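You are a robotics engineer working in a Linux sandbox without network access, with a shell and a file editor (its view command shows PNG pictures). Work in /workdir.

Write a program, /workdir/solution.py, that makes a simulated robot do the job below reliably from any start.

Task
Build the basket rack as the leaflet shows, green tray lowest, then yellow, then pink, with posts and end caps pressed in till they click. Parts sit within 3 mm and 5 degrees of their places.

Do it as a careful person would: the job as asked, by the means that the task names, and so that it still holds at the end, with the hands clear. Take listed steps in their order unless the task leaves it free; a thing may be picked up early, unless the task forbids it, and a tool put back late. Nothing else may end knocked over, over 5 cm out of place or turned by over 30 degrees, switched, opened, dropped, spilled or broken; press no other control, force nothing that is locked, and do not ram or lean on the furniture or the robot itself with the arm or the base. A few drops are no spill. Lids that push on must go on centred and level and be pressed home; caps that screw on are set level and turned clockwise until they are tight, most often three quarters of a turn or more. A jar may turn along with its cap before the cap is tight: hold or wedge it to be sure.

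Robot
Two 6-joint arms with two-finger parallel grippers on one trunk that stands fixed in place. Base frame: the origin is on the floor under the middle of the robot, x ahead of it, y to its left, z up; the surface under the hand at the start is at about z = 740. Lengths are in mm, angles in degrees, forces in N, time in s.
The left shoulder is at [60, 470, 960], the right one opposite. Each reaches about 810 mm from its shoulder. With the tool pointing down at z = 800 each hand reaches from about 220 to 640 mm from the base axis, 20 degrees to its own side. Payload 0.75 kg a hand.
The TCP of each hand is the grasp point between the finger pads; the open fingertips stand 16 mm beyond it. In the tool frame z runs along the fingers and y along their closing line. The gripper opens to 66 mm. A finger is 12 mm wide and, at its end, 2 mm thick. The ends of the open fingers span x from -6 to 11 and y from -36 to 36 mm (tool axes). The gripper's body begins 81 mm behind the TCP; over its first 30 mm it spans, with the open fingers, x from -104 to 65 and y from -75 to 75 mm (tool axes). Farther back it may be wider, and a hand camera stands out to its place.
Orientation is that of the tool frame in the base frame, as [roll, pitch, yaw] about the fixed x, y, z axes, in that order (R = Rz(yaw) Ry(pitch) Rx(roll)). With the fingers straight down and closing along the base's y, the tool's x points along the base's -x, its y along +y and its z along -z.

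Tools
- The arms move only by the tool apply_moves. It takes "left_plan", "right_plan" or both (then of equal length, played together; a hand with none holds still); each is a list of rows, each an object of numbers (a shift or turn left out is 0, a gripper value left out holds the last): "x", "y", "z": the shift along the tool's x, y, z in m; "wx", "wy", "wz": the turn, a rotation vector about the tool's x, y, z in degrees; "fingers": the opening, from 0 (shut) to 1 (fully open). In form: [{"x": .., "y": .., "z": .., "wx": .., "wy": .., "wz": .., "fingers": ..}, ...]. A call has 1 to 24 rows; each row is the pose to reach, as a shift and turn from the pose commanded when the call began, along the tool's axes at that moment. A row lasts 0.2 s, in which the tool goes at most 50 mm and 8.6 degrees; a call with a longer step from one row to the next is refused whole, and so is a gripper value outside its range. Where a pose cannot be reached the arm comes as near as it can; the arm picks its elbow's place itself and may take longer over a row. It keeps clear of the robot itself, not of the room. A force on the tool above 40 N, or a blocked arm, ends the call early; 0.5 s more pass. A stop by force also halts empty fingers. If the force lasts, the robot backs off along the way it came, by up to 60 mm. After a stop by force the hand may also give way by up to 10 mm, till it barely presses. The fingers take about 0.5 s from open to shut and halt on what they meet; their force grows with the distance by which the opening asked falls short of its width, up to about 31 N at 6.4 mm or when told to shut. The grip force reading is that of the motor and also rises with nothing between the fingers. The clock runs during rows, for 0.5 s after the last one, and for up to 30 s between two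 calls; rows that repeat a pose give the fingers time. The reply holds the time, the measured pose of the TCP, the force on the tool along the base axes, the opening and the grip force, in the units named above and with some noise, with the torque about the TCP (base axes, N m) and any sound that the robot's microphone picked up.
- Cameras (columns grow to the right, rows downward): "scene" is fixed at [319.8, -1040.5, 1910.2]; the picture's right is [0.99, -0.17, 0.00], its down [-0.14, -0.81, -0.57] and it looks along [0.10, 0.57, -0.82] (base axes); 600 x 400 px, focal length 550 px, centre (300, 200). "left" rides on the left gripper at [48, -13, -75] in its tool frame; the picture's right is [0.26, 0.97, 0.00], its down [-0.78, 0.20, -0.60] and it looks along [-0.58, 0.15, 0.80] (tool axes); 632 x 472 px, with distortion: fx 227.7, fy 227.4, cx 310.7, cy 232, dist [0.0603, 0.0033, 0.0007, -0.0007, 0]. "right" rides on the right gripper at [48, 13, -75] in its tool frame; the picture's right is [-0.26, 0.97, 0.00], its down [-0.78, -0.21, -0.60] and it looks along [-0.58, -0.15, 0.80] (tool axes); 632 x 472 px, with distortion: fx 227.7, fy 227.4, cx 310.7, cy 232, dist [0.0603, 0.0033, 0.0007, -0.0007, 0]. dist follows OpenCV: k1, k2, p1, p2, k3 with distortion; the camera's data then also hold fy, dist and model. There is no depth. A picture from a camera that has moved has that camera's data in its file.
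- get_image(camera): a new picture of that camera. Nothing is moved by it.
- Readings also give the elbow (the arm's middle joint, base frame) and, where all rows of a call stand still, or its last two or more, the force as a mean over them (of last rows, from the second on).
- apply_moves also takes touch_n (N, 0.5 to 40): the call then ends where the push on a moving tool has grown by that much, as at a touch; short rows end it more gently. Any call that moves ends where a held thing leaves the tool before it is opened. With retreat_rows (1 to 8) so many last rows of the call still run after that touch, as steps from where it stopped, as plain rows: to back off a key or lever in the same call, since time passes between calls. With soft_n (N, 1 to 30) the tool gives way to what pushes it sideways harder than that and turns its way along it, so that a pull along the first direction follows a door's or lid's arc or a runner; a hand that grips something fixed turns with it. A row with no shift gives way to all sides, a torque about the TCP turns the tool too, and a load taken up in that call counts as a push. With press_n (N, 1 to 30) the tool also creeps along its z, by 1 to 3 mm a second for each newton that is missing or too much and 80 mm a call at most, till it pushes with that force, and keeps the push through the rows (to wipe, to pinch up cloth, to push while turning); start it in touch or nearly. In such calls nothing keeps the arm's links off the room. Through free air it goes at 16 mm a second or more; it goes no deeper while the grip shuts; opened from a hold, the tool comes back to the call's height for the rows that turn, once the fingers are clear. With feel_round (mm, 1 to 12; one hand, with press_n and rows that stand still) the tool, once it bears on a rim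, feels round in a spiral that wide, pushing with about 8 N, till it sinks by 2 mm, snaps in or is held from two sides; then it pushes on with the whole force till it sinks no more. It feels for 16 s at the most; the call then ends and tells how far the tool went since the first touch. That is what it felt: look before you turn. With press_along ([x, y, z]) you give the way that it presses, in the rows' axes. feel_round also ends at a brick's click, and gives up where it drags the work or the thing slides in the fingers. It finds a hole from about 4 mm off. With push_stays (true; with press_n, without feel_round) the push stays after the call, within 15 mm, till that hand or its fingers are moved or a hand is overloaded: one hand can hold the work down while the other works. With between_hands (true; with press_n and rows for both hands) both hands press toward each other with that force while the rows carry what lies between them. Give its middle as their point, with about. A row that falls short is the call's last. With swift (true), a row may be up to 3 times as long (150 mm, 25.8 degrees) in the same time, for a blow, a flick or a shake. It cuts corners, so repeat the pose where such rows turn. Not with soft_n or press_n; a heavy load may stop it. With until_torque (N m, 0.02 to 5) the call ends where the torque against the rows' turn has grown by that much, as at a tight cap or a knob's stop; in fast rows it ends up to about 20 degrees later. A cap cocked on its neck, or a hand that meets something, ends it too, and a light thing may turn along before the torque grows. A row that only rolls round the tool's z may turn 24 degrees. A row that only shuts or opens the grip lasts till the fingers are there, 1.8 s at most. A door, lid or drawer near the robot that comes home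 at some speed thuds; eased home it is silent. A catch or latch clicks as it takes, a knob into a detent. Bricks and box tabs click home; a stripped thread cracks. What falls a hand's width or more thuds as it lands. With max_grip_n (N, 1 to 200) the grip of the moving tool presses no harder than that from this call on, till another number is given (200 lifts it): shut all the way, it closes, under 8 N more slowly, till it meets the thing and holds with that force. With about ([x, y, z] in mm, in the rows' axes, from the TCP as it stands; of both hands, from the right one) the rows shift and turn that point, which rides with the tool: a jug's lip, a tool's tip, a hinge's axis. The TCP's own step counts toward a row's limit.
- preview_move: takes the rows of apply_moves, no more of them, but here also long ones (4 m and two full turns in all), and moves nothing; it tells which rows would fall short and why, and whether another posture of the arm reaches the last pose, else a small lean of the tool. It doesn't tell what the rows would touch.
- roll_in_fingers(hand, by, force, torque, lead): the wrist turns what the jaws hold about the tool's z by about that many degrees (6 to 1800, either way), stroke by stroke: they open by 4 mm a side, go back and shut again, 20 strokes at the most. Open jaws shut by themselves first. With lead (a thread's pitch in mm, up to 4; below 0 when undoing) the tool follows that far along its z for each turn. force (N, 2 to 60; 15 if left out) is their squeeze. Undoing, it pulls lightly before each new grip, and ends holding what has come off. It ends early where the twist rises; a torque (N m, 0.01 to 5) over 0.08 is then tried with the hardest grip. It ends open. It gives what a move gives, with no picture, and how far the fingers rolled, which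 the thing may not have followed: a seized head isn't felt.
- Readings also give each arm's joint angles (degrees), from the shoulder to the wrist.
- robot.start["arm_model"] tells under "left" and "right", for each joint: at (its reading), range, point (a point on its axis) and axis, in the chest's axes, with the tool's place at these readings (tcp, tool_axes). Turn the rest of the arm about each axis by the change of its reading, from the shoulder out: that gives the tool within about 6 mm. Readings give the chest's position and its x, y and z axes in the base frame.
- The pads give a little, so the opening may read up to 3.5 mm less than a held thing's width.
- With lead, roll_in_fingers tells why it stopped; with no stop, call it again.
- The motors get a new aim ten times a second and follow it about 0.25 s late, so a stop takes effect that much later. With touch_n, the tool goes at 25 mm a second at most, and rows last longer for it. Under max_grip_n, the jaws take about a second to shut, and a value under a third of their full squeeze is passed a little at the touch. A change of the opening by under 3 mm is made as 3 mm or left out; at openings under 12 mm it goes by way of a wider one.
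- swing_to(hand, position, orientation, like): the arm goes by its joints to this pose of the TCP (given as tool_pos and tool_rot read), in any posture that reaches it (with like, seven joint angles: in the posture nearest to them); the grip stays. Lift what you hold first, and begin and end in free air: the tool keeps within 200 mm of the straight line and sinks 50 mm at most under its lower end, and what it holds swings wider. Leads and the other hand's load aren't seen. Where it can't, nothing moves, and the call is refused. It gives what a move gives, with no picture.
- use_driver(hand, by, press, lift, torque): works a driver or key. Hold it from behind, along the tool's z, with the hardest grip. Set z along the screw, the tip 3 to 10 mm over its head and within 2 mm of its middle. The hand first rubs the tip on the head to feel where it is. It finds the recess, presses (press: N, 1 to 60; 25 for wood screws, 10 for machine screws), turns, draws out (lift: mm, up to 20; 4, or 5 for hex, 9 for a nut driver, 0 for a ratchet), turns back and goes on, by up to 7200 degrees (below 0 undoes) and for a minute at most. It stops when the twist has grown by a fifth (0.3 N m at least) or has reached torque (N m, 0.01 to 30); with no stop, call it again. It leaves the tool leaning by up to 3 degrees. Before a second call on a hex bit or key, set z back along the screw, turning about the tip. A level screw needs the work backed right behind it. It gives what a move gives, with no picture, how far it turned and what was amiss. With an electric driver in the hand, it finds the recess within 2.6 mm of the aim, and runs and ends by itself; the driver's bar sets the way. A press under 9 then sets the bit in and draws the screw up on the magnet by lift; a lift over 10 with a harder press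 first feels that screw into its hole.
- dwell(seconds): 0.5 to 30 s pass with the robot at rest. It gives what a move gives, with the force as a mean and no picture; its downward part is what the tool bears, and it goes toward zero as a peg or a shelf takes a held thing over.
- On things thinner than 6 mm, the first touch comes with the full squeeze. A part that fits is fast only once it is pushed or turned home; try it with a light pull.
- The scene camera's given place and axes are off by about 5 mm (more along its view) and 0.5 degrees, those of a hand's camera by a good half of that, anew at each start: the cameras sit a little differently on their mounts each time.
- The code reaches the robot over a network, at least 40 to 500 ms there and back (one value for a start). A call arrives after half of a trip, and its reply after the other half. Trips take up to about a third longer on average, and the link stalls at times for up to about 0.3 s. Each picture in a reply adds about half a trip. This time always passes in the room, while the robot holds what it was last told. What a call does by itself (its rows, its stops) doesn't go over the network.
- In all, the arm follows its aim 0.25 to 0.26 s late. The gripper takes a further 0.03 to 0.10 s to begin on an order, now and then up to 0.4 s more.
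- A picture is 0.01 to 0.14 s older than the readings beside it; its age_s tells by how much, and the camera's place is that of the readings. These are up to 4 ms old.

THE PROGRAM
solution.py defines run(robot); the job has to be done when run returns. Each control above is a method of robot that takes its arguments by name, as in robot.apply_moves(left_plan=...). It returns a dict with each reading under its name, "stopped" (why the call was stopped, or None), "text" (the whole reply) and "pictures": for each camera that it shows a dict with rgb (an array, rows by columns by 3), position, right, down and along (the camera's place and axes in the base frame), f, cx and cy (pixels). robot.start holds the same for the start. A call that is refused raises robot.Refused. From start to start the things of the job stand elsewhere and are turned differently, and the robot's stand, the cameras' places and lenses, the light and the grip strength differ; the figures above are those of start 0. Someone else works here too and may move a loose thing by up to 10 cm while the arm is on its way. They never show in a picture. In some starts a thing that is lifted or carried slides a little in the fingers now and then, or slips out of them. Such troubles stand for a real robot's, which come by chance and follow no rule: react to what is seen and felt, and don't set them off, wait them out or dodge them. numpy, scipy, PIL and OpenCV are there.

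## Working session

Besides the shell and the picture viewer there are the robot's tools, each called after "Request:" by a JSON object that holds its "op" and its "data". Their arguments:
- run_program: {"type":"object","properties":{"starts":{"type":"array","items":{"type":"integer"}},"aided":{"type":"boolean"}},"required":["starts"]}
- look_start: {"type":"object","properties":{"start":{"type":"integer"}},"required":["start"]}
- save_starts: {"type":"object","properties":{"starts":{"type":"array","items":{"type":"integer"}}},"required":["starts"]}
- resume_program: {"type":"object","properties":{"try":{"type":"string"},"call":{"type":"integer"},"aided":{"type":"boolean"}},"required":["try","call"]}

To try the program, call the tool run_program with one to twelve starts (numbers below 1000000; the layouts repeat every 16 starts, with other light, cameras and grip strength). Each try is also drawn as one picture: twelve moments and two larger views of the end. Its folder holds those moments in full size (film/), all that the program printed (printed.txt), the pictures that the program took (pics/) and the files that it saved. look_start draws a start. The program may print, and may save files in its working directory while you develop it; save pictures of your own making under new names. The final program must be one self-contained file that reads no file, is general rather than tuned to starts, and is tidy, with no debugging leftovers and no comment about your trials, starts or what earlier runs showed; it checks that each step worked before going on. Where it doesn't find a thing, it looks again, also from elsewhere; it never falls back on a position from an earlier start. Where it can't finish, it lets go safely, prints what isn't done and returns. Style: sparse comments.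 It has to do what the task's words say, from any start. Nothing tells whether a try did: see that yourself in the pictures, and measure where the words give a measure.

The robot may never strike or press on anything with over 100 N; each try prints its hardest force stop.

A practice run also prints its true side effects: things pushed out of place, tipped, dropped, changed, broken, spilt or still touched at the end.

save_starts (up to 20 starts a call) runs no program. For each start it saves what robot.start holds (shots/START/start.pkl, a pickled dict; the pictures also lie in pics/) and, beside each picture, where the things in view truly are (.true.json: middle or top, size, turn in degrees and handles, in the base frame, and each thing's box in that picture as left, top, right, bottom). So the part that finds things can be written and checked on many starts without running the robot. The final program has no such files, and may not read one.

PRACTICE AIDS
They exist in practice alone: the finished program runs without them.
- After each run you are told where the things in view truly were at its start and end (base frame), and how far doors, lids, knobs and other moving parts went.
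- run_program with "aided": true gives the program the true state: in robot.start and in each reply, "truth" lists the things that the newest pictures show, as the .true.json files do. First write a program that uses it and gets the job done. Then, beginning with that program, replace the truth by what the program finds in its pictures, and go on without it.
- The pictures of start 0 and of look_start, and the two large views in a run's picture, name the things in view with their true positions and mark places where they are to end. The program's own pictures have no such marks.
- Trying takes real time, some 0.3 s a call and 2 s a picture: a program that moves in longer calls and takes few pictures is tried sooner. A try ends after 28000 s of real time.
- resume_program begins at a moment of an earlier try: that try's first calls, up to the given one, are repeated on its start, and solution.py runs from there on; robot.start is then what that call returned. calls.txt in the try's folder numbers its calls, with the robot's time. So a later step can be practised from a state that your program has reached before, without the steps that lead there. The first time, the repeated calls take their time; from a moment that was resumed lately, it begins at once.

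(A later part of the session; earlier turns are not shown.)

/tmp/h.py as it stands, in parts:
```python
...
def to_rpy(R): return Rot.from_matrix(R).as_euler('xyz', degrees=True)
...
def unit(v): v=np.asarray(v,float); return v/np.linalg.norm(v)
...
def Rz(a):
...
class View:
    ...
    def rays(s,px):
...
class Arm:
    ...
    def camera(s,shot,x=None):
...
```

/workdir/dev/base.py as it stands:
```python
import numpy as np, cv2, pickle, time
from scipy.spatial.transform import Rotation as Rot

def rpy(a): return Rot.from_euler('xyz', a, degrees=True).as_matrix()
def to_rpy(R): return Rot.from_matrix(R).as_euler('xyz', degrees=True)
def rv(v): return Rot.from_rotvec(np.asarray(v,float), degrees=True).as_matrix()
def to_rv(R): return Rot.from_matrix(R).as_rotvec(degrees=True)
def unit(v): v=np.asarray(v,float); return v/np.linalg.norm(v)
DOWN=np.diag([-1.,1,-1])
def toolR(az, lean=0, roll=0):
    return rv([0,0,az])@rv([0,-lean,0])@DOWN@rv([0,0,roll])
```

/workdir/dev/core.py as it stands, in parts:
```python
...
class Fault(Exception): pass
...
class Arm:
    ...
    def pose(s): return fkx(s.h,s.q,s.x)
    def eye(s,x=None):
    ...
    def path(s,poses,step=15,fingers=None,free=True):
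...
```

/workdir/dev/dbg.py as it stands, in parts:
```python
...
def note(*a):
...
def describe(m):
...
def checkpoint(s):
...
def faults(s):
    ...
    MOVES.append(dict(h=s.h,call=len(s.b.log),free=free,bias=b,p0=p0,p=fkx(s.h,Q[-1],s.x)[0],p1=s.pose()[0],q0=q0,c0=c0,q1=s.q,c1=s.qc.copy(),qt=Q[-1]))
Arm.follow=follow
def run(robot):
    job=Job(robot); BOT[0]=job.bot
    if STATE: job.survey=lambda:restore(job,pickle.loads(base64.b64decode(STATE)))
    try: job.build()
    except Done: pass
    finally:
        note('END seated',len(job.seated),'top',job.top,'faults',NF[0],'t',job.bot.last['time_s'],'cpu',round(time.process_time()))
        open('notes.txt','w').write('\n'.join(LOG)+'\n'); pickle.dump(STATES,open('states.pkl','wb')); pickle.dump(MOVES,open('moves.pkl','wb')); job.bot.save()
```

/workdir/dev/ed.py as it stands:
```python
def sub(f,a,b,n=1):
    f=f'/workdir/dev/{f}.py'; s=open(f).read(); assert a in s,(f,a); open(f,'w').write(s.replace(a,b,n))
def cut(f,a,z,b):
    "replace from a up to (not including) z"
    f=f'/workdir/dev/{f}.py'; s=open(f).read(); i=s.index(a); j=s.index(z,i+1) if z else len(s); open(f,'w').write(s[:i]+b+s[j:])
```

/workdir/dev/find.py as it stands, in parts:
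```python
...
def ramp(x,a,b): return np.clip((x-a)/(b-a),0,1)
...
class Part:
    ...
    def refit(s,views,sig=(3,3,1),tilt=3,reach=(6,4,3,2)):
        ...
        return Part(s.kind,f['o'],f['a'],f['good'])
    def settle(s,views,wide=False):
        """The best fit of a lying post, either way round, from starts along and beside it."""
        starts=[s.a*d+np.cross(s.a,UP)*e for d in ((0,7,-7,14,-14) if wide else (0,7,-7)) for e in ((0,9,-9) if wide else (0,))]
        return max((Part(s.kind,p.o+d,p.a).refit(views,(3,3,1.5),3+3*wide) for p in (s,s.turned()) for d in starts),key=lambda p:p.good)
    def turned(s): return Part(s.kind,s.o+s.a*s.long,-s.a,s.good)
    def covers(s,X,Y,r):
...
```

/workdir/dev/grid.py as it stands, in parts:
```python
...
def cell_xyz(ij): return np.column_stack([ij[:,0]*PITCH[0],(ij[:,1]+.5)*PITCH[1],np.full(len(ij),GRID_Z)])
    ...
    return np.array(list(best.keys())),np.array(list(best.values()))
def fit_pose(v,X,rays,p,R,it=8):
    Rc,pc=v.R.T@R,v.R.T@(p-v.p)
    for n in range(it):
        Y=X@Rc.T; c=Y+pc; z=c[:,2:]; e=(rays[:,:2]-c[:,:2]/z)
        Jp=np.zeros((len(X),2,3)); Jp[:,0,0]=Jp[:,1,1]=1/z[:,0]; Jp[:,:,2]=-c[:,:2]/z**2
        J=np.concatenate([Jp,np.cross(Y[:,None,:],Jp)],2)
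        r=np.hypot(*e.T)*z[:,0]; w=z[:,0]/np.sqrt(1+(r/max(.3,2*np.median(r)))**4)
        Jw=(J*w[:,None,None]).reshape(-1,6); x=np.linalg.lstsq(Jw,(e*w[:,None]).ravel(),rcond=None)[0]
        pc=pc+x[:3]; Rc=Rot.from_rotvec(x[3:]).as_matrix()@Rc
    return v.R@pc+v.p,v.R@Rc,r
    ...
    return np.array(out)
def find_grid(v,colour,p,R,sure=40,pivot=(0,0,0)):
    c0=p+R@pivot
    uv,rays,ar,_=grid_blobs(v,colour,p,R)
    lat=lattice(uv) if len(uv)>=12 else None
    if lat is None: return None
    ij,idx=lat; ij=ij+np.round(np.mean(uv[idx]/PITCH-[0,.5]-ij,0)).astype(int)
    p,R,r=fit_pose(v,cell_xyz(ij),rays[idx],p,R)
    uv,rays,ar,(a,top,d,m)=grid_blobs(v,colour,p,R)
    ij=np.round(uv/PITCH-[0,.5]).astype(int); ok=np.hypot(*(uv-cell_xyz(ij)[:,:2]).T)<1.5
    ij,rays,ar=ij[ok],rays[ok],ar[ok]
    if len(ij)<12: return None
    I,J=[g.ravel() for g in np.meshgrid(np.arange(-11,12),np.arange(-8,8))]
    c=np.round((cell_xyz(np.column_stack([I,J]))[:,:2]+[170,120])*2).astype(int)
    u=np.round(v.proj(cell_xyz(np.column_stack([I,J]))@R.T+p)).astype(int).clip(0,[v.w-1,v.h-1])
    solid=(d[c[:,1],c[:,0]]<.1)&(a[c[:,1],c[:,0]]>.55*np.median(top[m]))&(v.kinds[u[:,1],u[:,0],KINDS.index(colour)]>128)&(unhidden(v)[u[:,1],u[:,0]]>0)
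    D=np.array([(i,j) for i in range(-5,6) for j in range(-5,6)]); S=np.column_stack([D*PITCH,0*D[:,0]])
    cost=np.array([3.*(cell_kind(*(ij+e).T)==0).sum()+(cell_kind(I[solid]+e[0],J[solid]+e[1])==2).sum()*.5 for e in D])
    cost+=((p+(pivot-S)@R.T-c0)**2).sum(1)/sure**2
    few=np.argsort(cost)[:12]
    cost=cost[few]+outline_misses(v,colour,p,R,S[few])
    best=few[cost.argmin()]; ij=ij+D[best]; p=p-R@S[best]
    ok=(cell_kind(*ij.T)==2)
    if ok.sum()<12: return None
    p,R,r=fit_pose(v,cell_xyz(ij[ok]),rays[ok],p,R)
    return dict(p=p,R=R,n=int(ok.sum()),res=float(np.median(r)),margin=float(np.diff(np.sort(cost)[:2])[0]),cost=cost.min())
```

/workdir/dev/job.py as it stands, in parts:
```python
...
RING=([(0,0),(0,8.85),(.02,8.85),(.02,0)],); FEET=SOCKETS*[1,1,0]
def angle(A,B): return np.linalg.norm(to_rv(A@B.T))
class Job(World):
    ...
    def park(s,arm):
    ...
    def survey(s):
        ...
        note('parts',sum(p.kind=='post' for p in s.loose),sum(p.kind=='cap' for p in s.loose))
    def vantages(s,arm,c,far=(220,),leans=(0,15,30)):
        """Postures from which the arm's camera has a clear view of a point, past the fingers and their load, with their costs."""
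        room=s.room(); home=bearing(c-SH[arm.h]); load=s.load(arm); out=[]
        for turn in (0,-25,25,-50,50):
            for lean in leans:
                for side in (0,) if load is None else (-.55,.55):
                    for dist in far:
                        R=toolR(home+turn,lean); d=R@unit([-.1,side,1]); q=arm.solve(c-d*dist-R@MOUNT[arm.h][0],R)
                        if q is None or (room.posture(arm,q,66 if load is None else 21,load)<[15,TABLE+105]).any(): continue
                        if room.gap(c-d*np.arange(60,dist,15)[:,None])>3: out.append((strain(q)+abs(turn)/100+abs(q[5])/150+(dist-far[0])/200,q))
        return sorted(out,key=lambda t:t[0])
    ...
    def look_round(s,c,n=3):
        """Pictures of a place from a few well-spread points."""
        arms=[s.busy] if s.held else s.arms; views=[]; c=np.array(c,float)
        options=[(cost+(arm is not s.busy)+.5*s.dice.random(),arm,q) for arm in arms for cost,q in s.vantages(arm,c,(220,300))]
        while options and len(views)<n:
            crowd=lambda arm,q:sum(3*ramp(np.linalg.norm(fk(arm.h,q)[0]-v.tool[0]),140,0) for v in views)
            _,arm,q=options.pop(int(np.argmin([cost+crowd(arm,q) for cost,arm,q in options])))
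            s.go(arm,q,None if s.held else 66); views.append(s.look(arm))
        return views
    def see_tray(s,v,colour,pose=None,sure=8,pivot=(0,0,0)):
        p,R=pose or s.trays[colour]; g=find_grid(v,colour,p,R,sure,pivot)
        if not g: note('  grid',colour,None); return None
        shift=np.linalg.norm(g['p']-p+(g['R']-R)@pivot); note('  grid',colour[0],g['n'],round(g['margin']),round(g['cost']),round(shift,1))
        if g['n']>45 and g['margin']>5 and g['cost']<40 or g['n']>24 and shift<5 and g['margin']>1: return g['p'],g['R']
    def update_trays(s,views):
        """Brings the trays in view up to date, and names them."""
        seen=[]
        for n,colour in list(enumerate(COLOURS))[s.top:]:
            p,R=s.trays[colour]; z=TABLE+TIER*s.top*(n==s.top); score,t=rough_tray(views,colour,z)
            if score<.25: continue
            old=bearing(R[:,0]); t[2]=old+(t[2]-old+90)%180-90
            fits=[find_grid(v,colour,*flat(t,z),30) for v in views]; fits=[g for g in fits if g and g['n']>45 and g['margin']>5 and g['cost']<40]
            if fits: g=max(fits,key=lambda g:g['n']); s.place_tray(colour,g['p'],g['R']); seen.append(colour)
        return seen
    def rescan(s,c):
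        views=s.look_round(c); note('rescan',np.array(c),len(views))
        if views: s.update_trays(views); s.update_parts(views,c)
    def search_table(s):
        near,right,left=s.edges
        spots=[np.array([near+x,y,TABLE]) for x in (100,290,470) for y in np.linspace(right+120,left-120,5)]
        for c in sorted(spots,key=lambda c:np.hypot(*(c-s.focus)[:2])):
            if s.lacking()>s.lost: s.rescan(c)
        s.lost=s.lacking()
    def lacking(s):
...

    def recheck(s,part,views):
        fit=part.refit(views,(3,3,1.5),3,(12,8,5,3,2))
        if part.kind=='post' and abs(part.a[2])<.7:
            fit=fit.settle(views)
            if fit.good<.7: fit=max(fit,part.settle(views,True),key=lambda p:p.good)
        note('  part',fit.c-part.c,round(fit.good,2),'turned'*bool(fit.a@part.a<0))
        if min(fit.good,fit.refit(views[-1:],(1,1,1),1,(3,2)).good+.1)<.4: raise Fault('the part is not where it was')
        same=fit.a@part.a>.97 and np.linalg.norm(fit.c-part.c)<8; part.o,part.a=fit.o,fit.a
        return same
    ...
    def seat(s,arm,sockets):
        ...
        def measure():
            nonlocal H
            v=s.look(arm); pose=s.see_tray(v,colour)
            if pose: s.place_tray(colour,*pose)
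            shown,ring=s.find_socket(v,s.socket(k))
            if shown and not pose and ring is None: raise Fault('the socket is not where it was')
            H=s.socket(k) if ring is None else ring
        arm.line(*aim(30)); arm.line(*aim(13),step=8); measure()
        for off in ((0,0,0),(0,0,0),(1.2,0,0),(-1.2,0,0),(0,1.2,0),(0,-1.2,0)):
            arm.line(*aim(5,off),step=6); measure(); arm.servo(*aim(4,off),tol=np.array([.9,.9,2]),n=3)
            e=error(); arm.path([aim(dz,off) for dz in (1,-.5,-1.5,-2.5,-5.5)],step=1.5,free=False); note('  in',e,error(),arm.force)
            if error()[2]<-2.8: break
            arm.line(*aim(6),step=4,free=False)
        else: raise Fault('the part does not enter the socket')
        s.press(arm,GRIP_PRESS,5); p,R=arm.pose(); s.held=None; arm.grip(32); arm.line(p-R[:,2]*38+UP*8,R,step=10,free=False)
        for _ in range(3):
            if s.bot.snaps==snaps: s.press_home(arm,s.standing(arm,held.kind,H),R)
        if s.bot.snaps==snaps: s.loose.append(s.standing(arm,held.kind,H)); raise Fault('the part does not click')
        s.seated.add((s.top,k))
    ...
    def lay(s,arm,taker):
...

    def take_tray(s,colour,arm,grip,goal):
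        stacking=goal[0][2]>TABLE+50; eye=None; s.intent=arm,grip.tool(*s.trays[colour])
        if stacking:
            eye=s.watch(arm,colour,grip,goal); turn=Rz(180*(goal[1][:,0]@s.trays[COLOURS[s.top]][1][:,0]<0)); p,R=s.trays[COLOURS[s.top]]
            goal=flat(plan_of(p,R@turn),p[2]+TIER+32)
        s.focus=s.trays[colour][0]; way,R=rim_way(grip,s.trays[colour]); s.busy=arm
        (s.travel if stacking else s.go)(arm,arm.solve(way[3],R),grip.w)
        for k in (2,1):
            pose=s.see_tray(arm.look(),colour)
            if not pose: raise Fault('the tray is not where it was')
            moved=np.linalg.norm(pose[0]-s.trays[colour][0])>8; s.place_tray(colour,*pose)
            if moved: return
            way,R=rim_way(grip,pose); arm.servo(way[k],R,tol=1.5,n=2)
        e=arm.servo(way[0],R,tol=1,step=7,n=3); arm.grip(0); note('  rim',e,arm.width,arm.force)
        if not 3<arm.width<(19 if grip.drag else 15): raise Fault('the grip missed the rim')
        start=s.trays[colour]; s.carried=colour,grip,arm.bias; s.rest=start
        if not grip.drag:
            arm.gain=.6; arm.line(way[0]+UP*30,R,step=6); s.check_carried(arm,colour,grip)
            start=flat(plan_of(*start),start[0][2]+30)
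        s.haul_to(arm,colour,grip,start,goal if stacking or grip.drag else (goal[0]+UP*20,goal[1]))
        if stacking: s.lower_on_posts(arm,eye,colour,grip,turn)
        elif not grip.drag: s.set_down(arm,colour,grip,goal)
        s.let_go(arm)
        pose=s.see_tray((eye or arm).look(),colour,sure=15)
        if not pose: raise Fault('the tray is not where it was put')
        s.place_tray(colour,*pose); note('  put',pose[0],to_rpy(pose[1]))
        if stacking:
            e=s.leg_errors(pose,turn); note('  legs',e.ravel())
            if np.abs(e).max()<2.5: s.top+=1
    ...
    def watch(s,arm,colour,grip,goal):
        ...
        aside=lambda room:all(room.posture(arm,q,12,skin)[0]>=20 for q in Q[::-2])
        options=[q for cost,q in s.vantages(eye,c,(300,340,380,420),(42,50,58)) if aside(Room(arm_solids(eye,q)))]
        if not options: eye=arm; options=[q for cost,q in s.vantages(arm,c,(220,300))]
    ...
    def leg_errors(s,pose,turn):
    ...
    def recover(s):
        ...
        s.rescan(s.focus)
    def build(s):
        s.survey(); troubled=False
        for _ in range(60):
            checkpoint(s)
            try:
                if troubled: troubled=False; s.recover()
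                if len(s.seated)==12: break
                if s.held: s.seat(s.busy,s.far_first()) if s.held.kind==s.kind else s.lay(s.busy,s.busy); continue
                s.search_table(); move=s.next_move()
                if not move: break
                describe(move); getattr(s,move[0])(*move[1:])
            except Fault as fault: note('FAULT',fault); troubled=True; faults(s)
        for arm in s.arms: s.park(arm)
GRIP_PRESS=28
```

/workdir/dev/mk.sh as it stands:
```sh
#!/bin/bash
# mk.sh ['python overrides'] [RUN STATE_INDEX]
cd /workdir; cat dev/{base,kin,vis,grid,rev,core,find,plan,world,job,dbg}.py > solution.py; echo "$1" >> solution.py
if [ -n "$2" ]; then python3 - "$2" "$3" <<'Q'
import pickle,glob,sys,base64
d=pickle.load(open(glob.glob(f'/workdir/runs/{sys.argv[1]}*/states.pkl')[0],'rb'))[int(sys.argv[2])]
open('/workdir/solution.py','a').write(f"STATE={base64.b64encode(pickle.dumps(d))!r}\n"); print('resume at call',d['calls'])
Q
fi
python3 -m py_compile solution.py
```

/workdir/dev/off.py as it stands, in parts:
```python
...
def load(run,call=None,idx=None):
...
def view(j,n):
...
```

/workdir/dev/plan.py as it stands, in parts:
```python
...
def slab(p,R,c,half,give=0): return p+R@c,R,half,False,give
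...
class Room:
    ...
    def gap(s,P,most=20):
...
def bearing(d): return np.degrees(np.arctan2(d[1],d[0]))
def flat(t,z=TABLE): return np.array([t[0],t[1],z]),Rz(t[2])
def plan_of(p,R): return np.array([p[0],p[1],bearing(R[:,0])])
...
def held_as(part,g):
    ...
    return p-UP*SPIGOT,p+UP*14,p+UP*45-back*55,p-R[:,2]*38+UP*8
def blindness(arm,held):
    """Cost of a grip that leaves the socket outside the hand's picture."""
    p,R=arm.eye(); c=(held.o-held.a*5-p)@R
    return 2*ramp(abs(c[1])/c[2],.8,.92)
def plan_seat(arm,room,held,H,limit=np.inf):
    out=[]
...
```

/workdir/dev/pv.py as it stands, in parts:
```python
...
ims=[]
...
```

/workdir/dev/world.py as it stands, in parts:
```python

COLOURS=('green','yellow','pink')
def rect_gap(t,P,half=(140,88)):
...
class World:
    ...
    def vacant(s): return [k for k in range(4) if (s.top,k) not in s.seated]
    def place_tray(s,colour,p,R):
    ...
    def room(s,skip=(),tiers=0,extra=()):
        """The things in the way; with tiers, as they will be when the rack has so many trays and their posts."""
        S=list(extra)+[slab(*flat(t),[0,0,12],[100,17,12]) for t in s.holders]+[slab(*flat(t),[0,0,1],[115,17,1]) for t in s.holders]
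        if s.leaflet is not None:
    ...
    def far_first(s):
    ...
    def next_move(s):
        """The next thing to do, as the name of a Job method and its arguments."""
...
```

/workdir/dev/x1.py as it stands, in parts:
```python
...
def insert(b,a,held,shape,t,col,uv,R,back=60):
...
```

View /workdir/start0/pics/000_scene.png

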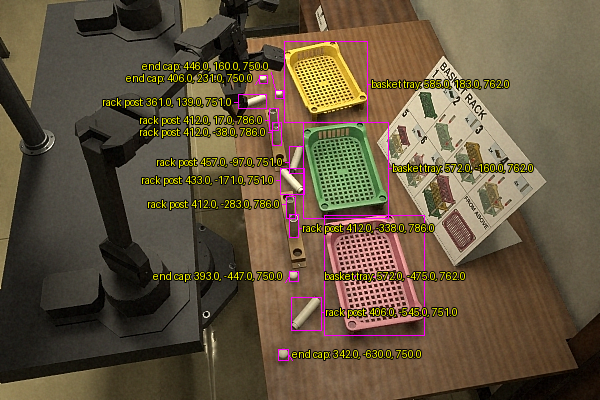

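```bash
cd /workdir; python3 dev/pv.py 026_start4 111 112 38 39; grep -n "" runs/026_start4/notes.txt | sed -n 48,62p | cut -c1-150
```

```text
48:148/42 parts 7 4
49:148/42 == fetch right post [468.9 12.8 750.6] [-0.1 -1. 0.] {'lean': 50, 'flip': 1, 'along': 70, 'deep': 6.5, 'w': 34, 'aside': 0} 0
50:150/43 part [0.2 1.2 -0.8] 0.92 turned
51:150/43 == fetch right post [414.1 -338.8 783.8] [-0. -0. 1.] {'lean': 45, 'flip': 0, 'along': 68, 'deep': 6, 'w': 34, 'aside': 0} 0
52:153/44 part [0. 0.6 1.6] 0.92
53:155/45 part [-0.4 0.7 0.4] 0.94
54:158/45 grip [0.2 -0.2 -0.5] 19.4 20
55:164/46 held [-0.7 0.5 -1.] 0.5 0.87 0.93
56:164/46 grid g 75 14 1 0.9
57:164/46 ring [-0. -0.6 0.] 0.85 40
58:166/47 held [-0. -0. -0.] 0.2 0.95 0.96
59:166/47 grid g 78 13 1 0.1
60:166/47 ring [-0.1 -0.4 0.] 0.97 31
61:168/47 in [0.7 -1. 4.5] [0.2 0.2 -5.] [1.6 0.6 3.7]
62:170/47 TEXT heard: snap
```

View /workdir/v/a.png

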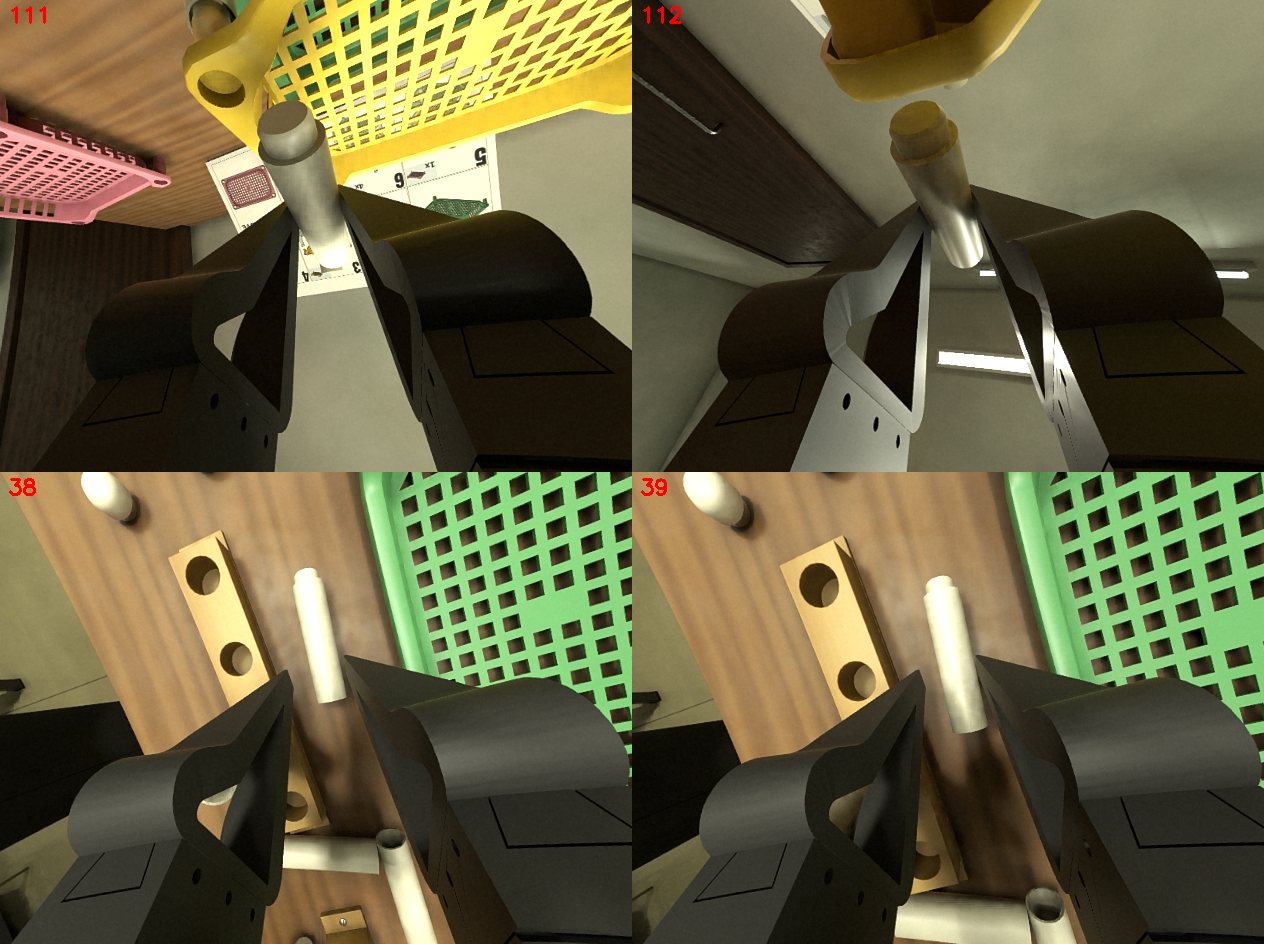

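```bash
cd /workdir; cat > /tmp/a.py <<'E'
import sys; sys.path.insert(0,'dev')
from off import *
M=pickle.load(open('/workdir/runs/026_start4/moves.pkl','rb')); L=pickle.load(open('/workdir/runs/026_start4/log.pkl','rb'))[0]
for m in M:
    if 130<=m['call']<=140: print(m['call'],m['p'],m['p1']-m['p'],L[m['call']-1][2]['right_force'],m['q1'],m['q1']-m['qt'],L[m['call']-1][2]['right_gripper_width'])
j=load('026_start4',130); print(j.loose,j.holders)
L=pickle.load(open('/workdir/runs/026_start3/log.pkl','rb'))[0]
for k in list(range(302,306))+list(range(448,453)):
    n,kw,r=L[k]; print(k,n,len(kw.get('right_plan',[])),r['time_s'],r['right_tool_pos'],r['right_tool_rot'],r['right_gripper_width'],r['right_grasp_force'])
E
python3 /tmp/a.py; grep -E "== fetch.*\[4[67].\.. 1[0-9]\." -A12 runs/026_start4/notes.txt | tail -14| cut -c1-150; python3 dev/pv.py 026_start4 43 40 41 42
```

```text
131 [465.1  -9.4 794.6] [-1.1  1.6 -1.9] [-3.8, -2.7, 1.5] [ 40.8  49.9  68.9  36.4  42.1 115.9] [ 0.2  0.3 -0.2  0.1 -0.   0.1] 25.9
133 [465.2  -9.4 775. ] [-0.5 -0.9 -2.1] [-4.1, -3.5, 2.2] [ 41.   52.1  68.2  35.3  41.1 116.7] [-0.   0.1  0.3  0.1 -0.3  0.2] 25.9
134 [465.2  -9.4 775. ] [-0.1  0.3  1. ] [1.0, 1.2, -3.0] [ 41.   51.8  68.2  35.6  41.1 116.1] [-0.  -0.2  0.4  0.4 -0.4 -0.5] 25.9
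135 [465.2  -9.4 757.9] [1.7 3.2 5.7] [-4.7, -3.7, 5.1] [ 41.   53.8  67.2  36.7  40.1 115.1] [ 0.  -0.3 -0.4  0.4  0.1 -0. ] 25.9
136 [465.2  -9.4 757.9] [1.7 2.9 5.3] [-0.8, 0.0, 7.3] [ 41.   53.8  67.2  36.4  40.1 115.8] [ 0.1 -0.3 -0.4  0.1  0.1  0.6] 25.9
137 [465.2  -9.4 757.9] [1.6 3.4 5.5] [2.0, 2.2, 8.2] [ 41.   53.8  67.3  36.9  40.  115.3] [ 0.  -0.3 -0.4  0.6 -0.1  0.1] 25.9
138 [465.2  -9.4 757.9] [1.7 3.1 5.3] [1.9, 1.2, 9.9] [ 41.   53.8  67.3  36.7  40.  115.5] [ 0.  -0.3 -0.3  0.5 -0.1  0.3] 25.9
139 [466.9  -6.3 763.2] [ 0.5 -1.5  0.4] [-1.4, -0.5, 2.3] [ 40.8  53.7  67.3  36.7  40.3 115.4] [-0.2 -0.1  0.  -0.   0.3 -0. ] 29.4
140 [467.4  -7.8 808.6] [-2.5 -3.4 -5.8] [-0.2, 1.0, -3.1] [ 40.8  49.   68.   33.4  44.4 119. ] [-0.   0.2  0.6 -0.4  0.1 -0.2] 30.0
[post[411 -37 787][-0.01, -0.0, 1.0]:1.00, post[ 414 -339  784][-0.0, -0.0, 1.0]:1.00, post[482  66 751][-0.01, -1.0, -0.0]:1.00, post[ 361 -250  751][-0.42, -0.91, 0.0]:1.00, post[ 448 -464  751][-0.89, -0.46, 0.0]:1.00, post[ 416 -139  750][0.96, -0.28, 0.01]:1.00, post[ 469 -182  751][0.04, 1.0, -0.01]:1.00, cap[ 377 -621  751][0.02, 0.03, 1.0]:1.00, cap[ 455 -576  751][0.0, 0.02, 1.0]:1.00, cap[436 147 751][0.01, 0.03, 1.0]:1.00, cap[368 142 750][0.01, -0.02, 1.0]:1.00] [array([ 414., -310.,   90.]), array([412., -10.,  90.])]
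302 apply_moves 4 479.6 [406.6, -152.9, 758.5] [178.4, -34.5, -21.4] 25.8 0.5
303 apply_moves 3 480.8 [406.5, -153.2, 758.4] [178.3, -34.5, -21.4] 19.6 28.4
304 apply_moves 6 483.3 [406.3, -153.2, 805.0] [178.5, -34.5, -21.7] 0.0 21.7
305 swing_to 0 484.1 [406.2, -153.5, 804.9] [178.4, -34.5, -21.8] 0.0 21.3
448 apply_moves 2 703.4 [512.1, -652.6, 766.7] [172.4, 57.3, -125.4] 33.8 0.1
449 apply_moves 3 704.6 [512.1, -652.5, 766.6] [172.6, 57.3, -125.1] 20.5 27.8
450 apply_moves 6 706.4 [512.2, -653.3, 812.2] [172.7, 56.9, -125.4] 20.5 27.8
451 apply_moves 24 707.9 [516.6, -658.1, 951.7] [172.5, 56.4, -125.8] 0.0 22.1
452 swing_to 0 708.8 [516.6, -658.0, 952.5] [172.5, 56.5, -125.9] 0.0 21.6
183/50 part [0. -1.5 0.8] 0.93 turned
183/50 == fetch right post [468.9 12.2 750.1] [-0.1 -1. 0.] {'lean': 60, 'flip': 1, 'along': 70, 'deep': 6.5, 'w': 34, 'aside': 0} 3
186/51 part [0.1 1.4 0.] 0.91
188/52 part [-0.1 -1. 0.6] 0.91
192/52 grip [-0.4 0.1 1.2] 20.0 3.3
195/53 held [-0.3 -1.8 0.7] 1.5 0.99 0.97
195/53 grid g 134 10 0 1.1
200/54 held [-0.6 0.5 -1.1] 1.0 0.98 0.97
200/54 grid g 53 8 0 0.3
200/54 ring [0. 0. 0.] 0.0 0
202/55 held [-0.3 0.2 -0.6] 0.5 0.98 0.97
202/55 grid g 51 9 0 0.2
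202/55 ring [0. 0. 0.] 0.0 0
205/55 in [0.9 0.4 5.4] [2. 0.8 0.6] [-3.8 -6.8 6.4]
```

View /workdir/v/a.png

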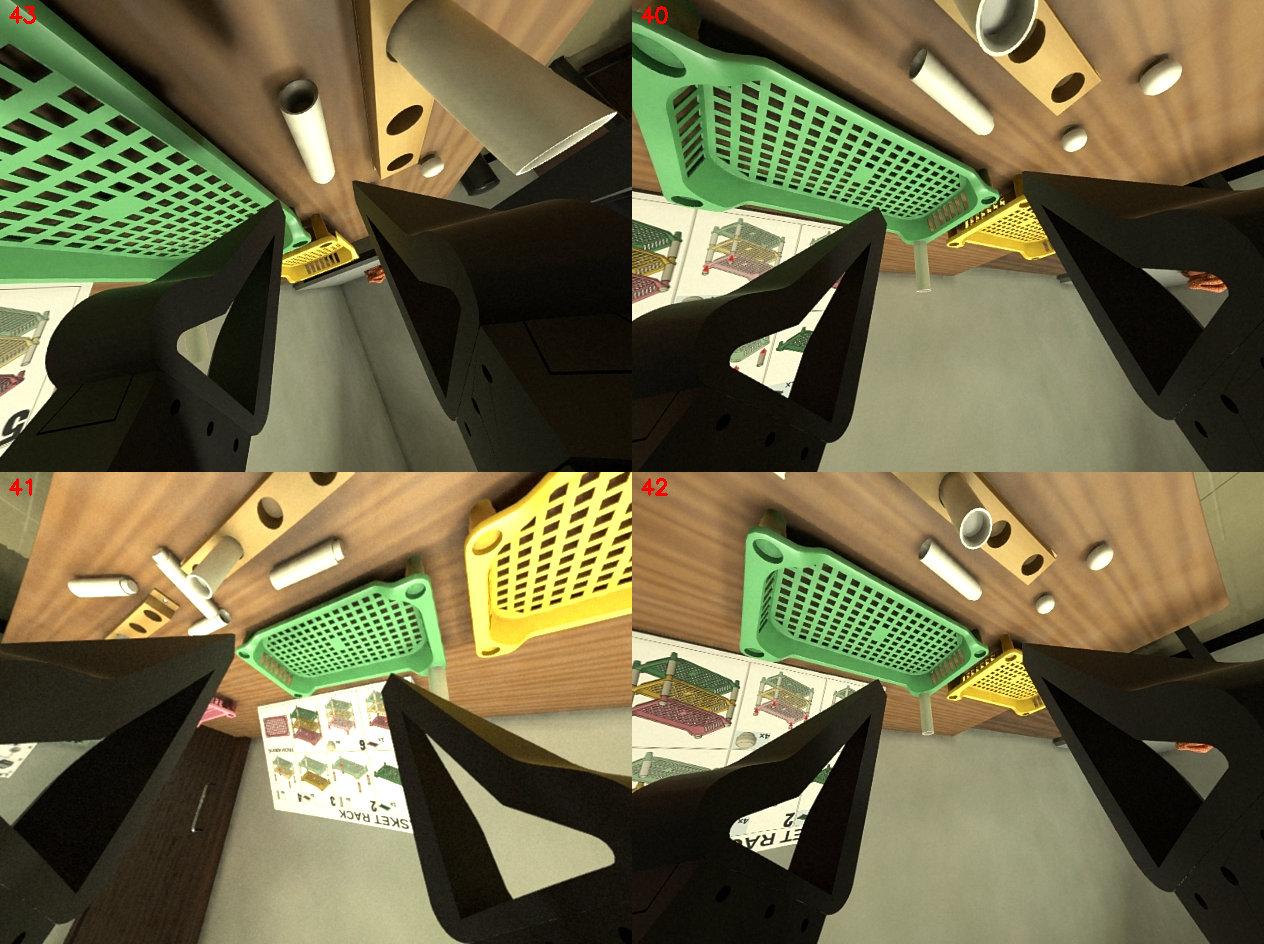

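```bash
cd /workdir
cat dev/base.py > solution.py; cat >> solution.py <<'E'
import re
def run(robot):
    r=robot.start; p0=np.array(r['right_tool_pos']); R0=rpy(r['right_tool_rot'])
    def row(p,R): return dict(zip(('x','y','z','wx','wy','wz'),map(float,np.r_[R0.T@(np.array(p)-p0)/1000,to_rv(R0.T@R)])))
    def probe(a,b,R):
        t=robot.preview_move(right_plan=[row(a,R),row(b,R)])['text']
        print(a,b,[m[:70] for m in re.findall(r'row \d+: [^)]*',t)][:2] or t[:80])
    for x in (100,150,170,185,200,215,230): probe((x,-150,960),(x,-150,760),toolR(0))
    for z in (760,790,810,830): probe((260,-150,z),(100,-150,z),toolR(0))
    for y in (-780,-840): probe((100,y,960),(100,y,760),toolR(0))
    for y in (-200,0): probe((330,y,900),(330,y,740),toolR(180,-31))
E
```

```text
(no output)
```

Request:
{"op": "run_program", "data": {"starts": [1], "aided": true}}

```text
start 1: the program ran to its end; ended at 3 s after 15 calls; force stops 0; side effects: none; picture: runs/027_start1/film.png
truly, at the start (base frame, mm): basket tray middle [542.0, -198.0, 762.0], turned -93.0 degrees; basket tray middle [611.0, 129.0, 762.0], turned -73.0 degrees; basket tray middle [511.0, -537.0, 762.0], turned -90.0 degrees; rack post middle [350.0, 87.0, 751.0], turned 87.0 degrees; rack post middle [362.0, -33.0, 786.0], turned -90.0 degrees; rack post middle [362.0, -88.0, 786.0], turned -90.0 degrees; rack post middle [353.0, -201.0, 750.0], turned -114.0 degrees; rack post middle [350.0, -233.0, 750.0], turned 86.0 degrees; rack post middle [362.0, -333.0, 786.0], turned -90.0 degrees; rack post middle [362.0, -388.0, 786.0], turned -90.0 degrees; rack post middle [362.0, -443.0, 786.0], turned -90.0 degrees; end cap middle [448.0, 115.0, 750.0], turned -87.0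 degrees; end cap middle [457.0, 69.0, 750.0], turned -102.0 degrees; end cap middle [299.0, -371.0, 750.0], turned 66.0 degrees; end cap middle [365.0, -593.0, 750.0], turned 103.0 degrees; leaflet middle [786.0, -278.0, 873.0], turned -99.0 degrees
truly, at the end (base frame, mm): basket tray middle [542.0, -198.0, 762.0], turned -93.0 degrees; basket tray middle [611.0, 129.0, 762.0], turned -73.0 degrees; basket tray middle [511.0, -537.0, 762.0], turned -90.0 degrees; rack post middle [350.0, 87.0, 751.0], turned 87.0 degrees; rack post middle [362.0, -33.0, 786.0], turned -90.0 degrees; rack post middle [362.0, -88.0, 786.0], turned -90.0 degrees; rack post middle [353.0, -201.0, 750.0], turned -114.0 degrees; rack post middle [350.0, -233.0, 750.0], turned 86.0 degrees; rack post middle [362.0, -333.0, 786.0], turned -90.0 degrees; rack post middle [362.0, -388.0, 786.0], turned -90.0 degrees; rack post middle [362.0, -443.0, 786.0], turned -90.0 degrees; end cap middle [448.0, 115.0, 750.0], turned -87.0 degrees; end cap middle [457.0, 69.0, 750.0], turned -102.0 degrees; end cap middle [299.0, -371.0, 750.0], turned 66.0 degrees; end cap middle [365.0, -593.0, 750.0], turned 103.0 degrees; leaflet middle [786.0, -278.0, 873.0], turned -99.0 degrees
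(100, -150, 960) (100, -150, 760) ["row 2: the arm would meet the robot's body; short by 93.0 mm and 0.0 d"]
(150, -150, 960) (150, -150, 760) ["row 2: the arm would meet the robot's body; short by 92.0 mm and 0.0 d"]
(170, -150, 960) (170, -150, 760) ["row 2: the arm would meet the robot's body; short by 91.0 mm and 0.0 d"]
(185, -150, 960) (185, -150, 760) ["row 2: the arm would meet the robot's body; short by 68.0 mm and 0.0 d"]
(200, -150, 960) (200, -150, 760) ["row 2: the arm would meet the robot's body; short by 23.0 mm and 0.0 d"]
(215, -150, 960) (215, -150, 760) ["row 2: the arm would meet the robot's body; short by 5.0 mm and 0.0 de"]
(230, -150, 960) (230, -150, 760) every row is in reach
(260, -150, 760) (100, -150, 760) ["row 2: the arm would meet the robot's body; short by 130.0 mm and 0.0 "]
(260, -150, 790) (100, -150, 790) ["row 2: the arm would meet the robot's body; short by 98.0 mm and 0.0 d"]
(260, -150, 810) (100, -150, 810) ["row 2: the arm would meet the robot's body; short by 90.0 mm and 0.0 d"]
(260, -150, 830) (100, -150, 830) ["row 2: the arm would meet the robot's body; short by 85.0 mm and 0.0 d"]
(100, -780, 960) (100, -780, 760) every row is in reach
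(100, -840, 960) (100, -840, 760) every row is in reach
(330, -200, 900) (330, -200, 740) ["row 2: the arm would meet the robot's body; short by 51.0 mm and 0.0 d"]
(330, 0, 900) (330, 0, 740) ['row 1: the arm would meet the other arm; short by 96.0 mm and 45.0 deg']
```

```bash
cd /workdir; cat > /tmp/e.py <<'E'
import sys; sys.path.insert(0,'dev')
from ed import *
# deck
sub('world',"S=list(extra)+[slab(*flat(t),[0,0,12]","S=[DECK,*extra]+[slab(*flat(t),[0,0,12]")
sub('world',"COLOURS=('green','yellow','pink')","COLOURS=('green','yellow','pink'); DECK=slab(np.zeros(3),np.eye(3),[-100,0,700],[264,720,136],-10)")
# blindness
cut('plan',"def blindness","def plan_seat",'''def blindness(arm,held):
    """Cost of a grip that hides the socket from the hand's camera."""
    p,R=arm.eye(); d=held.o-held.a*5-p; c=d@R; steep=-unit(d)@held.a
    return np.inf if steep<.1 else 2*ramp(abs(c[1])/c[2],.8,.92)+3*ramp(steep,.35,.1)+(held.a[0]>0)
''')
# sticky polarity
cut('find',"    def settle","    def turned",'''    def settle(s,views,wide=False,trust=0):
        """The best fit of a lying post, either way round, from starts along and beside it."""
        starts=[s.a*d+np.cross(s.a,UP)*e for d in ((0,7,-7,14,-14) if wide else (0,7,-7)) for e in ((0,9,-9) if wide else (0,))]
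        return max((Part(s.kind,p.o+d,p.a).refit(views,(3,3,1.5),3+3*wide) for p in (s,s.turned()) for d in starts),key=lambda p:p.good+trust*(p.a@s.a>0))
''')
sub('job',"fit=fit.settle(views)\n","fit=fit.settle(views,trust=.1)\n")
sub('job',"part.settle(views,True)","part.settle(views,True,.1)")
# pecking
sub('job',"for off in ((0,0,0),(0,0,0),(1.2,0,0),(-1.2,0,0),(0,1.2,0),(0,-1.2,0)):","for off in [0,0]+[2.3*Rz(t)[:,0] for t in (0,180,120,300,240,60)]:")
# level prior
sub('grid',"def fit_pose(v,X,rays,p,R,it=8):","def fit_pose(v,X,rays,p,R,level=None):")
sub('grid',"for n in range(it):","for _ in range(8):")
sub('grid',"Jw=(J*w[:,None,None]).reshape(-1,6); x=np.linalg.lstsq(Jw,(e*w[:,None]).ravel(),rcond=None)[0]",
"""A,b=(J*w[:,None,None]).reshape(-1,6),(e*w[:,None]).ravel()
        if level is not None:
            A=np.vstack([A,np.r_[v.R[2],0,0,0],np.c_[np.zeros((2,3)),200*v.R[:2]]])
            b=np.r_[b,level-v.p[2]-v.R[2]@pc,200*np.cross(v.R@Rc[:,2],UP)[:2]]
        x=np.linalg.lstsq(A,b,rcond=None)[0]""")
sub('grid',"sure=40,pivot=(0,0,0)):","sure=40,pivot=(0,0,0),level=None):")
sub('grid',"p,R,r=fit_pose(v,cell_xyz(ij[ok]),rays[ok],p,R)","p,R,r=fit_pose(v,cell_xyz(ij[ok]),rays[ok],p,R,level)")
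sub('job',"p,R=pose or s.trays[colour]; g=find_grid(v,colour,p,R,sure,pivot)","n=COLOURS.index(colour); p,R=pose or s.trays[colour]; g=find_grid(v,colour,p,R,sure,pivot,TABLE+n*TIER if n<=s.top and not pose else None)")
# trays at any height
cut('job',"    def update_trays","    def rescan",'''    def update_trays(s,views):
        """Brings the trays in view up to date; the next one to go on the rack may be at any height."""
        for n,colour in list(enumerate(COLOURS))[s.top:]:
            heights=[TABLE+n*TIER] if n==s.top else TABLE+np.arange(0,n*TIER+30,27.5) if n==s.top+1 else [TABLE]
            old=bearing(s.trays[colour][1][:,0]); found=[]
            for (score,t),z in sorted(((rough_tray(views,colour,z),z) for z in heights),key=lambda t:-t[0][0])[:3]:
                if score>.2 and not found:
                    t[2]=old+(t[2]-old+90)%180-90; found=[g for g in (find_grid(v,colour,*flat(t,z),30) for v in views) if trusted(g)]
            if found: g=max(found,key=lambda g:g['n']); s.place_tray(colour,g['p'],g['R']); note('  tray',colour,g['p'],to_rpy(g['R']))
        s.check_stacked()
    def check_stacked(s):
        if s.top<2 and not s.vacant():
            p,R=s.trays[COLOURS[s.top+1]]; below=flat(s.rack,TABLE+(s.top+1)*TIER); e=(p+FEET@R.T)[:,None]-(below[0]+FEET@below[1].T)
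            s.top+=bool((np.abs(e)<[7,7,4.5]).all(2).any(1).all())
''')
sub('job',"def angle(A,B): return np.linalg.norm(to_rv(A@B.T))","def trusted(g): return g and g['n']>45 and g['margin']>5 and g['cost']<40")
sub('job',"if g['n']>45 and g['margin']>5 and g['cost']<40 or g['n']>24","if trusted(g) or g['n']>24")
sub('job',"""        if stacking:
            e=s.leg_errors(pose,turn); note('  legs',e.ravel())
            if np.abs(e).max()<2.5: s.top+=1
""","""        if stacking:
            s.check_stacked()
            if COLOURS[s.top]!=colour: raise Fault('the tray does not sit on the posts')
""")
sub('job',"""    def rescan(s,c):
        views=s.look_round(c);""","""    def rescan(s,c):
        c=np.r_[c[:2],max([TABLE]+[p[2]+44 for p,R in s.trays.values() if rect_gap(plan_of(p,R),c)<25])]
        views=s.look_round(c);""")
sub('job',"def vantages(s,arm,c,far=(220,),leans=(0,15,30)):","def vantages(s,arm,c,far=(220,),leans=(0,15,30),skip=()):")
sub('job',"room=s.room(); home=","room=s.room(); sight=s.room(skip); home=")
sub('job',"if room.gap(c-d*np.arange(60,dist,15)","if sight.gap(c-d*np.arange(60,dist,15)")
sub('job',"(300,340,380,420),(42,50,58))","(300,340,380,420),(42,50,58),[colour])")
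sub('job',"s.vantages(arm,c,(220,300))]\n        if not options","s.vantages(arm,c,(220,300),skip=[colour])]\n        if not options")
# repeated failures with one held part; second search
cut('job',"    def build","GRIP_PRESS",'''    def build(s):
        s.survey(); troubled=searched=False; tries=0
        for _ in range(70):
            checkpoint(s)
            try:
                if troubled: troubled=False; s.recover()
                if len(s.seated)==12: break
                tries=tries+1 if s.held else 0
                if s.held: s.seat(s.busy,s.far_first()) if s.held.kind==s.kind and tries<2 else s.lay(s.busy,s.busy); continue
                s.search_table(); move=s.next_move()
                if move: describe(move); getattr(s,move[0])(*move[1:])
                elif searched: break
                else: s.search_table(True)
                searched=not move
            except Fault as fault: note('FAULT',fault); troubled=True; faults(s)
        for arm in s.arms: s.park(arm)
''')
sub('job',"def search_table(s):","def search_table(s,everywhere=False):")
sub('job',"if s.lacking()>s.lost: s.rescan(c)","if everywhere or s.lacking()>s.lost: s.rescan(c)")
# debug drops
sub('dbg',"Arm.follow=follow",'''Arm.follow=follow
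DROP=0; DROPT=0; JOB=[None]; DICE=np.random.default_rng(int(time.time())); PLAN={}
_send=Arm.send
def send(s,qs,fingers=None,**kw):
    j=JOB[0]; thing=j and (j.held or (j.carried and not j.carried[1].drag and j.carried[1]))
    if thing and j.busy is s and s.width>3:
        if id(thing) not in PLAN: PLAN[id(thing)]=[thing,s.b.last['time_s']+DICE.uniform(2,12 if j.held else 25) if DICE.random()<(DROP if j.held else DROPT) else 1e9]
        if s.b.last['time_s']+len(qs)*.2>PLAN[id(thing)][1]:
            PLAN[id(thing)][1]=1e9; k=int(DICE.integers(len(qs)))+1; _send(s,qs[:k]); _send(s,qs[k-1:k]*2,.6); _send(s,qs[k-1:k]*2,0)
            note('== DROP',s.pose()[0]); raise Fault('test drop')
    return _send(s,qs,fingers,**kw)
Arm.send=send''')
sub('dbg',"BOT[0]=job.bot\n","BOT[0]=job.bot; JOB[0]=job\n")
E
python3 /tmp/e.py; dev/mk.sh 'MAXF=12; DROP=.35'; cat > /tmp/a.py <<'E'
import sys; sys.path.insert(0,'dev')
from off import *
j=load('026_start8',370); S.VERB=1
for n in (96,97):
    v=view(j,n); p,R=j.trays['yellow']
    for lv in (None,850.3):
        g=find_grid(v,'yellow',p,R,8,level=lv); print(g and (g['n'],g['p'],to_rpy(g['R'])))
a=j.arms[0]
for L,al,f in ((50,58,0),(60,58,0),(68,58,0),(68,30,0),(68,70,0),(90,30,0),(90,58,0),(60,58,1),(90,58,1),(112,58,1)):
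    part=Part('post',[400,0,750],[0,1,0]); print(L,al,f,round(blindness(a,held_as(part,dict(r=-UP,lean=L,flip=f,along=al,deep=8,rise=True))),1),end=' | ')
part=Part('cap',[400,0,740],UP); print([round(blindness(a,held_as(part,dict(r=np.array([1.,0,0]),lean=L,flip=0,along=8.75,deep=8,rise=False))),1) for L in (25,45,62)])
E
python3 /tmp/a.py; cat dev/t5.sh; time bash dev/t5.sh 2>&1 | tail -20 | cut -c1-200
```

```text
(35, array([554.5,  -8.6, 850.4]), array([-0.2, -0.2, 93.4]))
(35, array([554.5,  -8.6, 850.2]), array([-0. , -0. , 93.3]))
(26, array([553.7,  -7.4, 852.5]), array([-1. , -0.6, 93.8]))
(26, array([554.4,  -8.7, 850.2]), array([-0. , -0. , 93.4]))
50 58 0 0.0 | 60 58 0 0.0 | 68 58 0 1.1 | 68 30 0 1.3 | 68 70 0 2.0 | 90 30 0 inf | 90 58 0 3.7 | 60 58 1 1.0 | 90 58 1 1.0 | 112 58 1 1.0 | [np.float64(0.0), np.float64(0.0), np.float64(1.7)]
export OMP_NUM_THREADS=1 OPENBLAS_NUM_THREADS=1; cd /workdir; (timeout 560 python3 dev/t5.py 0 1 2 3 4 5 6 7 > /tmp/a.txt 2>&1 &  timeout 560 python3 dev/t5.py 8 9 10 11 12 13 14 15 > /tmp/b.txt 2>&1; wait); cat /tmp/a.txt /tmp/b.txt | cut -c1-260
0 OK 6 YlD>590,272 RrL68[4](460,-98>427,-678) GrD>570,-30 lp45 rL60 lp45 rL60 Yl>570,-30 lL68 rp45 rp55 rL60 Pr>570,-30 lc55 rc45 lc45 rc45
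1 OK 8 YlD>609,222 GrD>510,-100 lp45 lp45 rp45 rp45 Yl>510,-100 rp62 rL68 rL68 rL112f Pr>510,-100 lc55 lc45 rc45 rc45
2 OK 14 YlD>587,290 Rrc25(510,-23>440,-678) GrD>580,-10 lp45 rL60[2] lp45 rp45 Yl>580,-10 lp45 rL50 rp55:2.7 rL112f PrD>594,-518 Pr>580,-10 lc55 rc45 Rrc45(441,-451>350,2) lc45 rc45
3 OK 6 YlD>616,294 GrD>600,0 rL60 lp55 rp45 lp45 Yl>600,0 rp55 lL50[-1] rL68 rL68:2.4 Pr>600,0 rc55 lc55 rc45 lc45
4 OK 13 YlD>616,284 GrD>600,-10 lp45 rL68 lp45 rp45 Yl>600,-10 RrL90(360,-249>348,-18) lL60 rL60 rL68:2.0 rL112f:1.6 PrD>604,-548 Pr>600,-10 lc55 rc55 lc45 rc45
5 OK 3 YlD>598,293 GrD>570,-10 lp45 rp45 lp45 rp45 Yl>570,-10 lp45 rp45 rL60:1.6 rL68[4] Pr>570,-10 lc55 rc45 lc45 rc45
6 OK 5 YlD>569,289 GrD>560,-20 lp45 rL68 lp45 rL50 Yl>560,-20 lL60 rp45 rp55:1.6 rL60 Pr>560,-20 lc45 rc45 lc45 rc45
7 OK 9 YlD>570,285 RrL60[2](438,-134>378,-678) GrD>560,-10 lp45 rL60 lp45 rp45 Yl>560,-10 lp45 rp45 rL60[2] rL60[1] Pr>560,-10 lc45 rc45 lc45 rc45
8 OK 6 YlD>565,292 GrD>580,-10 lp45 rp45 lp45 rp45 Yl>580,-10 lL60 rL68 rL68 rL60 Pr>580,-10 lc55 rc45 lc45 rc45
9 OK 6 YlD>583,279 GrD>570,-20 lp45 rL90[-1]:3.0 lp45 rp45 Yl>570,-20 lL60 rp45 rL68 rL60 PrD>613,-428 Pr>570,-20 lc55 rc45 lc45 rc45
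10 OK 7 YlD>566,280 GrD>560,-20 lL68[2]:2.1 rp45 lp45 rp45 Yl>560,-20 lp45 rp45 rL68 rL60[2] Pr>560,-20 lc45 rc45 lc45 rc45
11 OK 8 YlD>602,293 GrD>590,-10 lp45 rL60 lL60[2]:2.0 rp45 Yl>590,-10 lL50[3] rp45 rp55:3.7 lL90f:2.5 Pr>590,-10 lc55 rc55 lc45 rc45
12 OK 11 YlD>556,240 GrD>530,-70 lL60[-1] rL60[4] lL60 rp45 Yl>530,-70 lL68 rL50 rp45 rL68[2] Pr>530,-70 lc55 rc45 lc45 rc45
13 OK 17 YlD>622,305 Gr>600,0 rL60 lp45 RrL112[2](425,-296>428,-630) rL60 lp45 Yl>600,0 rp55 lL60[2] rp45 rL90f:2.1 PrD>672,-428 Pr>600,0 rc55 lc55 rc45 lc45
14 OK 11 YlD>587,289 GrD>590,-10 lp45 rp45 lp45 rL60 Yl>590,-10 lL90f:1.6 rL68 rL68 rL50[4] PrD>620,-523 Pr>590,-10 lc55 rc55 lc45 rc45
15 FAIL 5 YlD>596,285 GrD>580,-20 lL68[3] rL60 lp45 rp45 Yl>580,-20 lL68 rp45 rL90f:2.0
real	1m10.638s
user	2m7.875s
sys	0m0.238s
```

```bash
cd /workdir; python3 - <<'E'
import sys; sys.path.insert(0,'dev')
from ed import *
sub('job',"and tries<2 else","and tries%2 else")
E
dev/mk.sh 'MAXF=14; DROP=.3'
```

```text
(no output)
```

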